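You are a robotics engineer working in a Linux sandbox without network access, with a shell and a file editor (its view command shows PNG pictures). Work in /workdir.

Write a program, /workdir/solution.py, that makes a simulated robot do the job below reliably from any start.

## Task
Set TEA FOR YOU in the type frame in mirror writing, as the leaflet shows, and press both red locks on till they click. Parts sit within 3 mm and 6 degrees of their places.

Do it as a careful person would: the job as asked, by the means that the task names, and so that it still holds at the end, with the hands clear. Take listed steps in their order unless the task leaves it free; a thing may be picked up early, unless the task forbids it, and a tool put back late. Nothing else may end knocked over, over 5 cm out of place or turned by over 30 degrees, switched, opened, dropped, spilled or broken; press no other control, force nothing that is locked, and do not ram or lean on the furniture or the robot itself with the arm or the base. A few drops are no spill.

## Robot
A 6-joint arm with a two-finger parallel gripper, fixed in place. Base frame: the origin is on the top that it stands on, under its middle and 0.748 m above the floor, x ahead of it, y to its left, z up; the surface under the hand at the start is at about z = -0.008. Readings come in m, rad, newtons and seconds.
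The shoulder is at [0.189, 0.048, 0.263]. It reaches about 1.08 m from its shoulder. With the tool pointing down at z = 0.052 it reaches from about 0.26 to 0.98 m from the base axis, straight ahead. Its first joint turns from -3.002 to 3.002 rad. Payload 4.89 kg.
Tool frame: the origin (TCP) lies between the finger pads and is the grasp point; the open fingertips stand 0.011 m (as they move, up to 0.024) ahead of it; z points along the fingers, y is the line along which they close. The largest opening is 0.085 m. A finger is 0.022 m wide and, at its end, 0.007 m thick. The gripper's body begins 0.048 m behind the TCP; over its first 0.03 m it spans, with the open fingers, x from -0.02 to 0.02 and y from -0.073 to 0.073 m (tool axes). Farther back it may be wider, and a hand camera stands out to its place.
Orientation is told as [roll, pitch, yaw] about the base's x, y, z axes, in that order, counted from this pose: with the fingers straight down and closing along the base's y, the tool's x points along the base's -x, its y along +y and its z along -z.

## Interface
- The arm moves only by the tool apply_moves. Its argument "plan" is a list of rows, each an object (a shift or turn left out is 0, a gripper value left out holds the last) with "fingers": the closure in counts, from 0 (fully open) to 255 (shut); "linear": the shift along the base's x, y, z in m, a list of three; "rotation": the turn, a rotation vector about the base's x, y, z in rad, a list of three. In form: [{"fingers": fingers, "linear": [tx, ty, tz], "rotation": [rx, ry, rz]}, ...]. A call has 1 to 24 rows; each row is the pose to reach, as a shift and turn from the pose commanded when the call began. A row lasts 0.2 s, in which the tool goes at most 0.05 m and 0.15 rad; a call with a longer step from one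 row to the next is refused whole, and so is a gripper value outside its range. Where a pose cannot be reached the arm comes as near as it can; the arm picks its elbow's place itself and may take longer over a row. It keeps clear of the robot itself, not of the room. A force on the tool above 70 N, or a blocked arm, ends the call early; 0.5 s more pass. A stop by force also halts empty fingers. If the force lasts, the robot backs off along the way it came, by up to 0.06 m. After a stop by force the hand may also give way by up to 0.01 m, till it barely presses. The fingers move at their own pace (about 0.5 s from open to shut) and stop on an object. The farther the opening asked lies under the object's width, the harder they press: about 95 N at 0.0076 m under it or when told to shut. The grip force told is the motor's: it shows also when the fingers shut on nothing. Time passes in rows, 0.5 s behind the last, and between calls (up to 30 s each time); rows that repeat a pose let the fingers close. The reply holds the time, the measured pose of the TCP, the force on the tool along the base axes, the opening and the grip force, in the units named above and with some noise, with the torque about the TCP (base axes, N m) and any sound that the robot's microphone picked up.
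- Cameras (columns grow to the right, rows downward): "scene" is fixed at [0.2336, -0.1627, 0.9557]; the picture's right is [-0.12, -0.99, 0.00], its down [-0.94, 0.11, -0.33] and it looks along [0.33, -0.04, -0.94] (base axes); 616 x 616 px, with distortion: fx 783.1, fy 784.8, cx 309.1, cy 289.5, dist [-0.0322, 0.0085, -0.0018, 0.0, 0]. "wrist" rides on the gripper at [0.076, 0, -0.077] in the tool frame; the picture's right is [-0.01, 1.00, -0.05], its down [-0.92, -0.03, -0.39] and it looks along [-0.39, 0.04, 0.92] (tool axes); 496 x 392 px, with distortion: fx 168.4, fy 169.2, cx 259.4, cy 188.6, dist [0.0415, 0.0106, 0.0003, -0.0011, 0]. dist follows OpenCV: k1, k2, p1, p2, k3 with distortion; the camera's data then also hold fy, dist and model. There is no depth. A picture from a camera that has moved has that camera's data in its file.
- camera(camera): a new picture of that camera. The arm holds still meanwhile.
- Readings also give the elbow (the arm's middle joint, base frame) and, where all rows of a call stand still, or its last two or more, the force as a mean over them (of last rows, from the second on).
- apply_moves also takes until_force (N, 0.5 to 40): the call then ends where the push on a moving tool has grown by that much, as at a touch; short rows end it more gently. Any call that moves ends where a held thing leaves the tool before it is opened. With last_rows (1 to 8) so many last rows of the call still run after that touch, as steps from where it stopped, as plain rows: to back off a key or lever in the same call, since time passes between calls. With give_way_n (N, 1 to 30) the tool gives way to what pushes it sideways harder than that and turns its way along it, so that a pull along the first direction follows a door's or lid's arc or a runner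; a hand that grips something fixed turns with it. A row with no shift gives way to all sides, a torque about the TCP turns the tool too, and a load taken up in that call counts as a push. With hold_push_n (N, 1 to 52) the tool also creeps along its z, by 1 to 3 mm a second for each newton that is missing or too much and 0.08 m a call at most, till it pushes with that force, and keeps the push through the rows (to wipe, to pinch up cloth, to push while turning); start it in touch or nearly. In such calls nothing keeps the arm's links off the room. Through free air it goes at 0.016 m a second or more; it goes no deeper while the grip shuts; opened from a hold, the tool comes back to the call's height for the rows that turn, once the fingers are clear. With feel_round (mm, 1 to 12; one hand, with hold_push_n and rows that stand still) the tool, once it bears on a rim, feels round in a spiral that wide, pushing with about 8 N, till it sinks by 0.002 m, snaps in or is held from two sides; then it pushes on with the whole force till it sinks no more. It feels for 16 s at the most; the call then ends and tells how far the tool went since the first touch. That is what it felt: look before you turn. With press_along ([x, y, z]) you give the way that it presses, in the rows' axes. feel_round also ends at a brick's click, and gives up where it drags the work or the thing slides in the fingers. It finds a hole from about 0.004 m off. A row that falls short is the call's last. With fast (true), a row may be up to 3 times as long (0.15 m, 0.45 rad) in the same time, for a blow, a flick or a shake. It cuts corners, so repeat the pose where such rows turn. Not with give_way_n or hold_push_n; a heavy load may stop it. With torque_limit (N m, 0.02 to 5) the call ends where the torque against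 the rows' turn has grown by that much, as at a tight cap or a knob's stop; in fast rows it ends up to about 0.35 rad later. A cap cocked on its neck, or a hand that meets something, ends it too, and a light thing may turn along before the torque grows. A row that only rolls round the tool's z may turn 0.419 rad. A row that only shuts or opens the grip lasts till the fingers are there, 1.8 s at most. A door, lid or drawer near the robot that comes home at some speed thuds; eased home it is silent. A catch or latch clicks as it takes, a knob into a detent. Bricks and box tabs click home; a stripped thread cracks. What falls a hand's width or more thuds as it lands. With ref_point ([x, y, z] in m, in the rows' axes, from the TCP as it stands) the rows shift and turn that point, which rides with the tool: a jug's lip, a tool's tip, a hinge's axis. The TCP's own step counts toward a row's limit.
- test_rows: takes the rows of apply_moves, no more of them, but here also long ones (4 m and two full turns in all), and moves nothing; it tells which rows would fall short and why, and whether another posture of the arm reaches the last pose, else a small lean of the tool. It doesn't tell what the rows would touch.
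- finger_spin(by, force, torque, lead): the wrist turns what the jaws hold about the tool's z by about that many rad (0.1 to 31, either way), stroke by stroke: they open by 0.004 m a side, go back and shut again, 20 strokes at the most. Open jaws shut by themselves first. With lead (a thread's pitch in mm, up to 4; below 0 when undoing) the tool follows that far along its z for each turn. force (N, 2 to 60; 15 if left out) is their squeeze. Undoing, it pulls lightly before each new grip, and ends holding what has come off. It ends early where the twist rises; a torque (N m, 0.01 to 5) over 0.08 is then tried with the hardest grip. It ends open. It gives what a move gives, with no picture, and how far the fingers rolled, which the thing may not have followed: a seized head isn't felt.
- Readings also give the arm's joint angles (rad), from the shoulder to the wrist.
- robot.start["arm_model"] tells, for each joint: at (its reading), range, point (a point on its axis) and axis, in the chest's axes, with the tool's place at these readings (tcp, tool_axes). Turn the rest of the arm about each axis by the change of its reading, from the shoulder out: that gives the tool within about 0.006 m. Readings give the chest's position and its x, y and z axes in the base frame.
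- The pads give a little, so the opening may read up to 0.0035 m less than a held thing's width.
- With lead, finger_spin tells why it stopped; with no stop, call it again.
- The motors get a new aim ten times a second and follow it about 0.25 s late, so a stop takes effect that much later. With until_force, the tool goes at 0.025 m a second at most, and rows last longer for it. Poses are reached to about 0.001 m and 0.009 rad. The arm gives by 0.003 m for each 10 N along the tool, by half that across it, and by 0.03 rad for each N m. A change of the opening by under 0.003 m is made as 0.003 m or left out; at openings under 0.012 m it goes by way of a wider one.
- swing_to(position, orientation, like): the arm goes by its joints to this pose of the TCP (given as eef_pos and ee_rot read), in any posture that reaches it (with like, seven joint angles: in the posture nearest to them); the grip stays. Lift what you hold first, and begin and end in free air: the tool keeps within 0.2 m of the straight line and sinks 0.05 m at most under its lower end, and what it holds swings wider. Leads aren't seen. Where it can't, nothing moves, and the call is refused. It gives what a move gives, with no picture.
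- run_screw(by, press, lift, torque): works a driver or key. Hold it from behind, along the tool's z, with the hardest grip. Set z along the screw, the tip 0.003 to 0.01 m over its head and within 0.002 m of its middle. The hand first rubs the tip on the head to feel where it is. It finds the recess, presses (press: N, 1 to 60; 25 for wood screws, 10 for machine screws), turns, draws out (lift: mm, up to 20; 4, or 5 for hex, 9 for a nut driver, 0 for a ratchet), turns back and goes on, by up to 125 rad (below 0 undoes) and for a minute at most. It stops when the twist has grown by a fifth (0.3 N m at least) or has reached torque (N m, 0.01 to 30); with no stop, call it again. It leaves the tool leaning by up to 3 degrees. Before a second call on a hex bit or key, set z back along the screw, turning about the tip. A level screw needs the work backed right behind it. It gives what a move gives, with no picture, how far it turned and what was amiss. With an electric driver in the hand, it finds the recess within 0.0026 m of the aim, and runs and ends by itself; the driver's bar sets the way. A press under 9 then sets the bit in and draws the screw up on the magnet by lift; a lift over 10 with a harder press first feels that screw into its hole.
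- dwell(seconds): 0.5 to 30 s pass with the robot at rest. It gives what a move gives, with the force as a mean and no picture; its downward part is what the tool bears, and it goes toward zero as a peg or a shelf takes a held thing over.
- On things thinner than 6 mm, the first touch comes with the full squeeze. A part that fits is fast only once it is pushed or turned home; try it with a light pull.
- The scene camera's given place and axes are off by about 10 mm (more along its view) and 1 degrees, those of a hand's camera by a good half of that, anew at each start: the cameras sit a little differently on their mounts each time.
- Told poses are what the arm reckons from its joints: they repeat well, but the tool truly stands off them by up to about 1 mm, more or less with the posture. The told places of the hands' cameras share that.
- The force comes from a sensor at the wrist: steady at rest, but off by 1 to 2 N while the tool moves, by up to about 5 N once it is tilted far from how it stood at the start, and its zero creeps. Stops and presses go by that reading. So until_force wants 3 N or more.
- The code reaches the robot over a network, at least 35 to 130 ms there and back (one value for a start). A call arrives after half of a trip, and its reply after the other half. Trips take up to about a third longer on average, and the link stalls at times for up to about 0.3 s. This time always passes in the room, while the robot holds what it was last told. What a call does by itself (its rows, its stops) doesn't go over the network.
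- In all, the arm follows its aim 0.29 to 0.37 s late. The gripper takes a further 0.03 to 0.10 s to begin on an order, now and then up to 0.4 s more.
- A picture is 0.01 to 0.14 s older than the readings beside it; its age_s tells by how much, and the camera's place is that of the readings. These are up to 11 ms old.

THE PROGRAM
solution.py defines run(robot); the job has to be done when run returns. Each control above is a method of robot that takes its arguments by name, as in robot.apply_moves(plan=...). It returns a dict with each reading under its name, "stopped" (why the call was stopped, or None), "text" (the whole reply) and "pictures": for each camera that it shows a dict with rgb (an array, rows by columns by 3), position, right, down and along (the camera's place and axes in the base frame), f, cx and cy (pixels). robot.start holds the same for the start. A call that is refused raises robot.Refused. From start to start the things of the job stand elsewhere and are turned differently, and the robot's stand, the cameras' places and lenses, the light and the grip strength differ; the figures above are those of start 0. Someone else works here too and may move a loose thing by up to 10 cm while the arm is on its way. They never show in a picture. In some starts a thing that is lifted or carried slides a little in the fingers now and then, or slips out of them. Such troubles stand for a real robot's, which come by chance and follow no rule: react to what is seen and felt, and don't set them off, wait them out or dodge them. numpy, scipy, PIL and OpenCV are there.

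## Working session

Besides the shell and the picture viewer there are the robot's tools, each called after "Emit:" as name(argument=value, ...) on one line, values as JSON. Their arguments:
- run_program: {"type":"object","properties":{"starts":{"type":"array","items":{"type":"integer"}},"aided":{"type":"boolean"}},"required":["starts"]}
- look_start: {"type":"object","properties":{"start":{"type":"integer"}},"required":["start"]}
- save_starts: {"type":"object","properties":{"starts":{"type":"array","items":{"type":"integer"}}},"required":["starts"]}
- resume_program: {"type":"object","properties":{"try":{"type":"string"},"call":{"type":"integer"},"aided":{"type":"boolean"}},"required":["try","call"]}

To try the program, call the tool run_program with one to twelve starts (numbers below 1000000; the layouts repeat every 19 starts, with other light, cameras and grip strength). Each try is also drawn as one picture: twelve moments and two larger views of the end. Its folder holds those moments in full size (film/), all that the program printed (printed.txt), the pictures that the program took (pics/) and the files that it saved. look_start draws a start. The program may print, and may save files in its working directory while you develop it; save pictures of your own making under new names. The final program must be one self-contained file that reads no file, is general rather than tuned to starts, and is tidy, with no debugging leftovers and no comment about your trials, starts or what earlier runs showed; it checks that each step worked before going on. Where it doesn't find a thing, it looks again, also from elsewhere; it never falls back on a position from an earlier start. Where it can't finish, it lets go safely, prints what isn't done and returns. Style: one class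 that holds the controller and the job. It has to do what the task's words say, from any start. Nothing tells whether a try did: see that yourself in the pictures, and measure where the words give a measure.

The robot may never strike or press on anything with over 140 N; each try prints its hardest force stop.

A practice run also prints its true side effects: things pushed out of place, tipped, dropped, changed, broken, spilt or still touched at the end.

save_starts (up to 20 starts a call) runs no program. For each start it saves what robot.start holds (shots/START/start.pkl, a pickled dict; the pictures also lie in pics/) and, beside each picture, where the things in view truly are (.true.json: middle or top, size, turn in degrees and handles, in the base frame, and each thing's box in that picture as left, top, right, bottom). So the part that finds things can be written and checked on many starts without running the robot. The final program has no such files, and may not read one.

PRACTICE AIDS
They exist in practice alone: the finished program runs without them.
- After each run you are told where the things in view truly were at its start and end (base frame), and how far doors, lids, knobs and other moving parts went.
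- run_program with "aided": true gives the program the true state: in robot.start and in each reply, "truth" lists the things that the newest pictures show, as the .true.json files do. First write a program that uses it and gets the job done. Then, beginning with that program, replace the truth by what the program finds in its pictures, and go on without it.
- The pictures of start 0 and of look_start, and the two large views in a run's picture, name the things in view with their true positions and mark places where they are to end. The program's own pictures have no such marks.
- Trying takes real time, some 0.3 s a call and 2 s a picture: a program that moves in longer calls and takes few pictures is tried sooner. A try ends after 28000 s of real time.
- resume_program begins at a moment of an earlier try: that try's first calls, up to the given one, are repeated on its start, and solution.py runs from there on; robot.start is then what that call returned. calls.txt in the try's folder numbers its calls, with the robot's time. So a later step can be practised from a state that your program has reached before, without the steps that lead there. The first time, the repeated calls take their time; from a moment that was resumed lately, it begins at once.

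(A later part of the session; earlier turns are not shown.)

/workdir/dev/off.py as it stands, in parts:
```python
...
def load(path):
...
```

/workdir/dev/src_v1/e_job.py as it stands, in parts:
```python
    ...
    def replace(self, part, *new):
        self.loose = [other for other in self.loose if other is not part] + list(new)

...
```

View /tmp/last26.png

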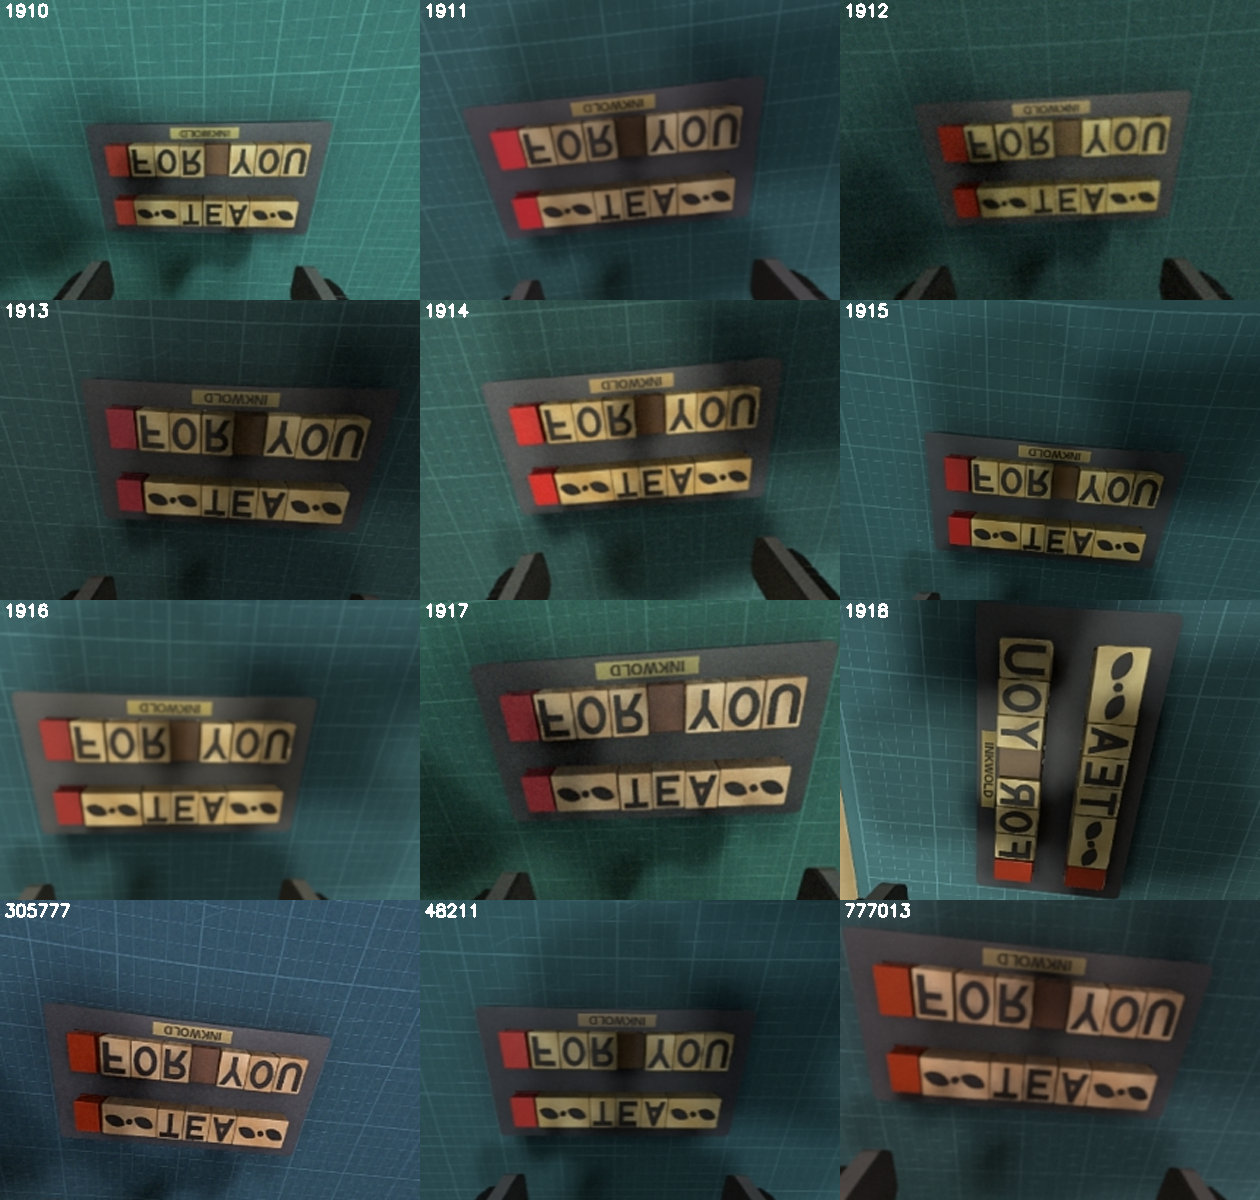

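```bash
cd /workdir && cat > dev/before.py <<'EOF'
import sys, glob, json, os, numpy as np, cv2
rows=[]
for run in sys.argv[1:]:
    js=sorted(glob.glob(run+'/pics/*_wrist.json'),key=lambda p:int(os.path.basename(p).split('_')[0]))
    js=[p for p in js if not os.path.basename(p).startswith('000')]
    calls=[l.split() for l in open(run+'/calls.txt')]
    cams=[i for i,c in enumerate(calls) if c[3].startswith('camera')]
    n=[int(os.path.basename(p).split('_')[0]) for p in js]
    z=np.array([json.load(open(p))['position'][2] for p in js]); hi=z>0.206
    i=0;first=True
    while i<len(z):
        j=i
        while j<len(z) and hi[j]: j+=1
        if j-i>=6:
            if not first:
                seq=''.join(c[3][0] for c in calls[cams[i-1]:cams[i]+1]) if len(cams)==len(js) else '?'
                print(run,'pics',n[i-3:i+1],'call',cams[i-1]+1,seq)
                im=cv2.imread(js[i-1].replace('.json','.png'))[110:330,140:380]
                cv2.putText(im,'%s/%d'%(run.split('start')[1],n[i-1]),(4,16),0,0.5,(255,255,255),1); rows.append(cv2.resize(im,(210,192)))
            first=False
        i=max(j,i+1)
while len(rows)%6: rows.append(np.zeros_like(rows[0]))
cv2.imwrite('/tmp/before.png',np.vstack([np.hstack(rows[i:i+6]) for i in range(0,len(rows),6)]))
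EOF
python3 dev/before.py runs/025_* runs/026_*; awk '{print $4,$5,$6,$7}' runs/026_start1914/calls.txt | sort | uniq -c
```

```text
runs/025_start1900 pics [496, 505, 522, 533] call 479 caaaataataac
runs/025_start1901 pics [103, 112, 128, 144] call 111 caaaattaaaataac
runs/025_start1901 pics [320, 328, 337, 347] call 305 caaaaataac
runs/025_start1901 pics [466, 470, 474, 480] call 436 cataaac
runs/025_start1902 pics [136, 146, 152, 163] call 132 caaaaataac
runs/025_start1902 pics [274, 282, 308, 320] call 277 caaaataataac
runs/025_start1903 pics [155, 164, 170, 183] call 147 caaaataataac
runs/025_start1903 pics [217, 221, 230, 242] call 202 caaaataataac
runs/025_start1904 pics [106, 116, 122, 135] call 105 caaaataataac
runs/025_start1905 pics [362, 415, 422, 470] call 386 cttttttttttttttttttttttttttttttttttttttttttttaaac
runs/025_start1908 pics [132, 136, 141, 148] call 121 cataaac
runs/025_start1908 pics [382, 391, 400, 411] call 362 caaaataataac
runs/026_start1911 pics [344, 349, 354, 359] call 319 cataac
runs/026_start1912 pics [471, 475, 482, 494] call 442 caaaataataac
runs/026_start1912 pics [590, 608, 616, 630] call 571 caaattaaaaataac
runs/026_start1913 pics [217, 224, 229, 234] call 203 cataac
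runs/026_start1913 pics [535, 561, 590, 603] call 546 caaaataaataac
runs/026_start1914 pics [208, 217, 234, 246] call 206 caaaataataac
runs/026_start1914 pics [405, 414, 420, 429] call 381 caaaaataac
runs/026_start1914 pics [629, 633, 638, 643] call 592 cataac
runs/026_start1916 pics [374, 384, 390, 399] call 354 caaaaataac
runs/026_start1916 pics [473, 485, 502, 513] call 461 caaaataataac
runs/026_start1917 pics [136, 140, 145, 150] call 126 cataac
runs/026_start1917 pics [558, 576, 584, 599] call 542 caaattaaaaataac
runs/026_start1918 pics [512, 516, 520, 525] call 477 cataac
    424 apply_moves   
    110 camera   
    174 test_rows   
```

View /tmp/before.png

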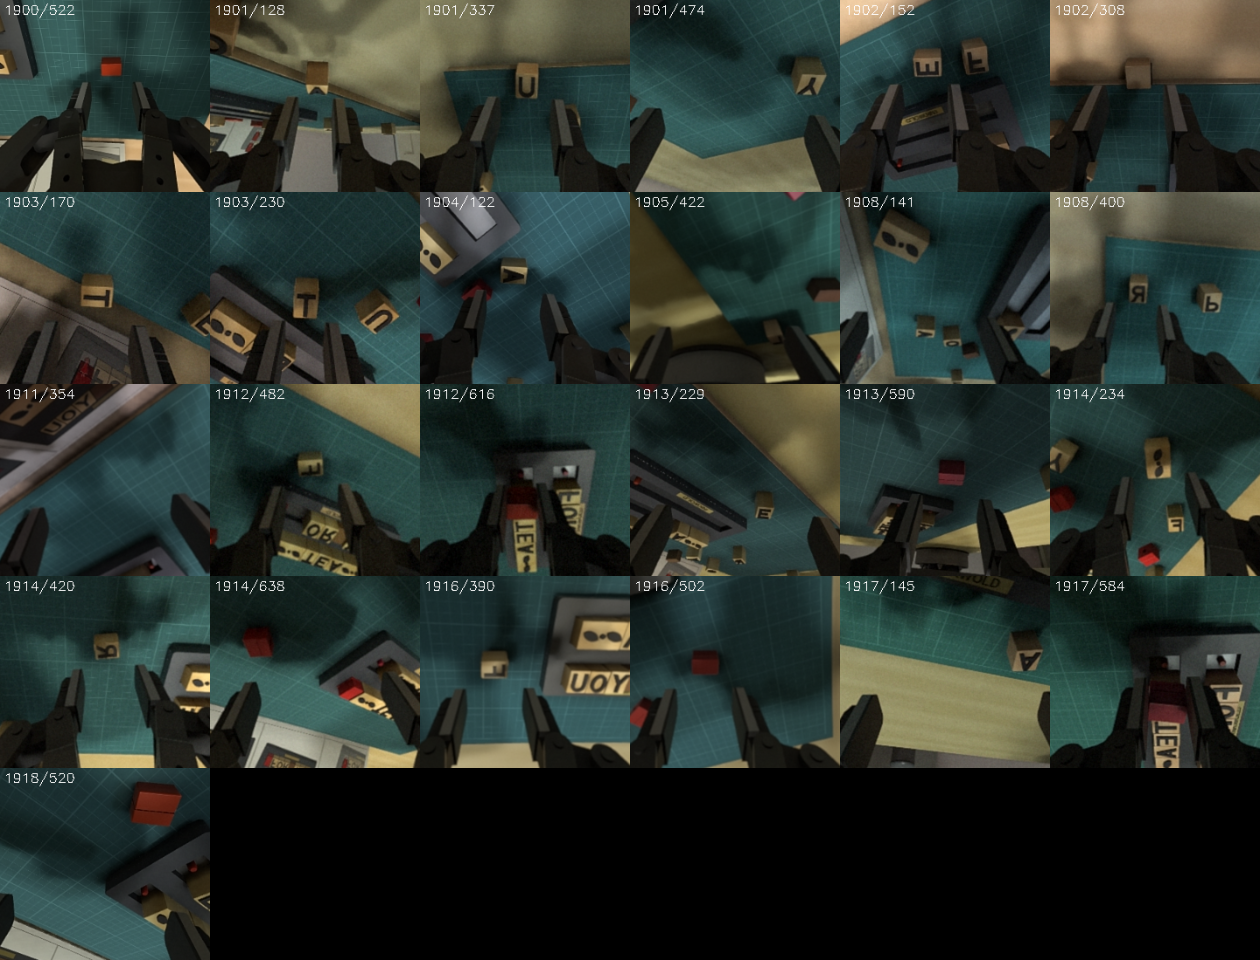

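```bash
cd /workdir && cmp solution.py runs/026_start1918/solution.py && cmp solution.py runs/025_start1900/solution.py && echo identical && cat runs/02[56]_*/printed.txt | sort | uniq -c
```

```text
identical
     22 The type is set; both locks have clicked.
```

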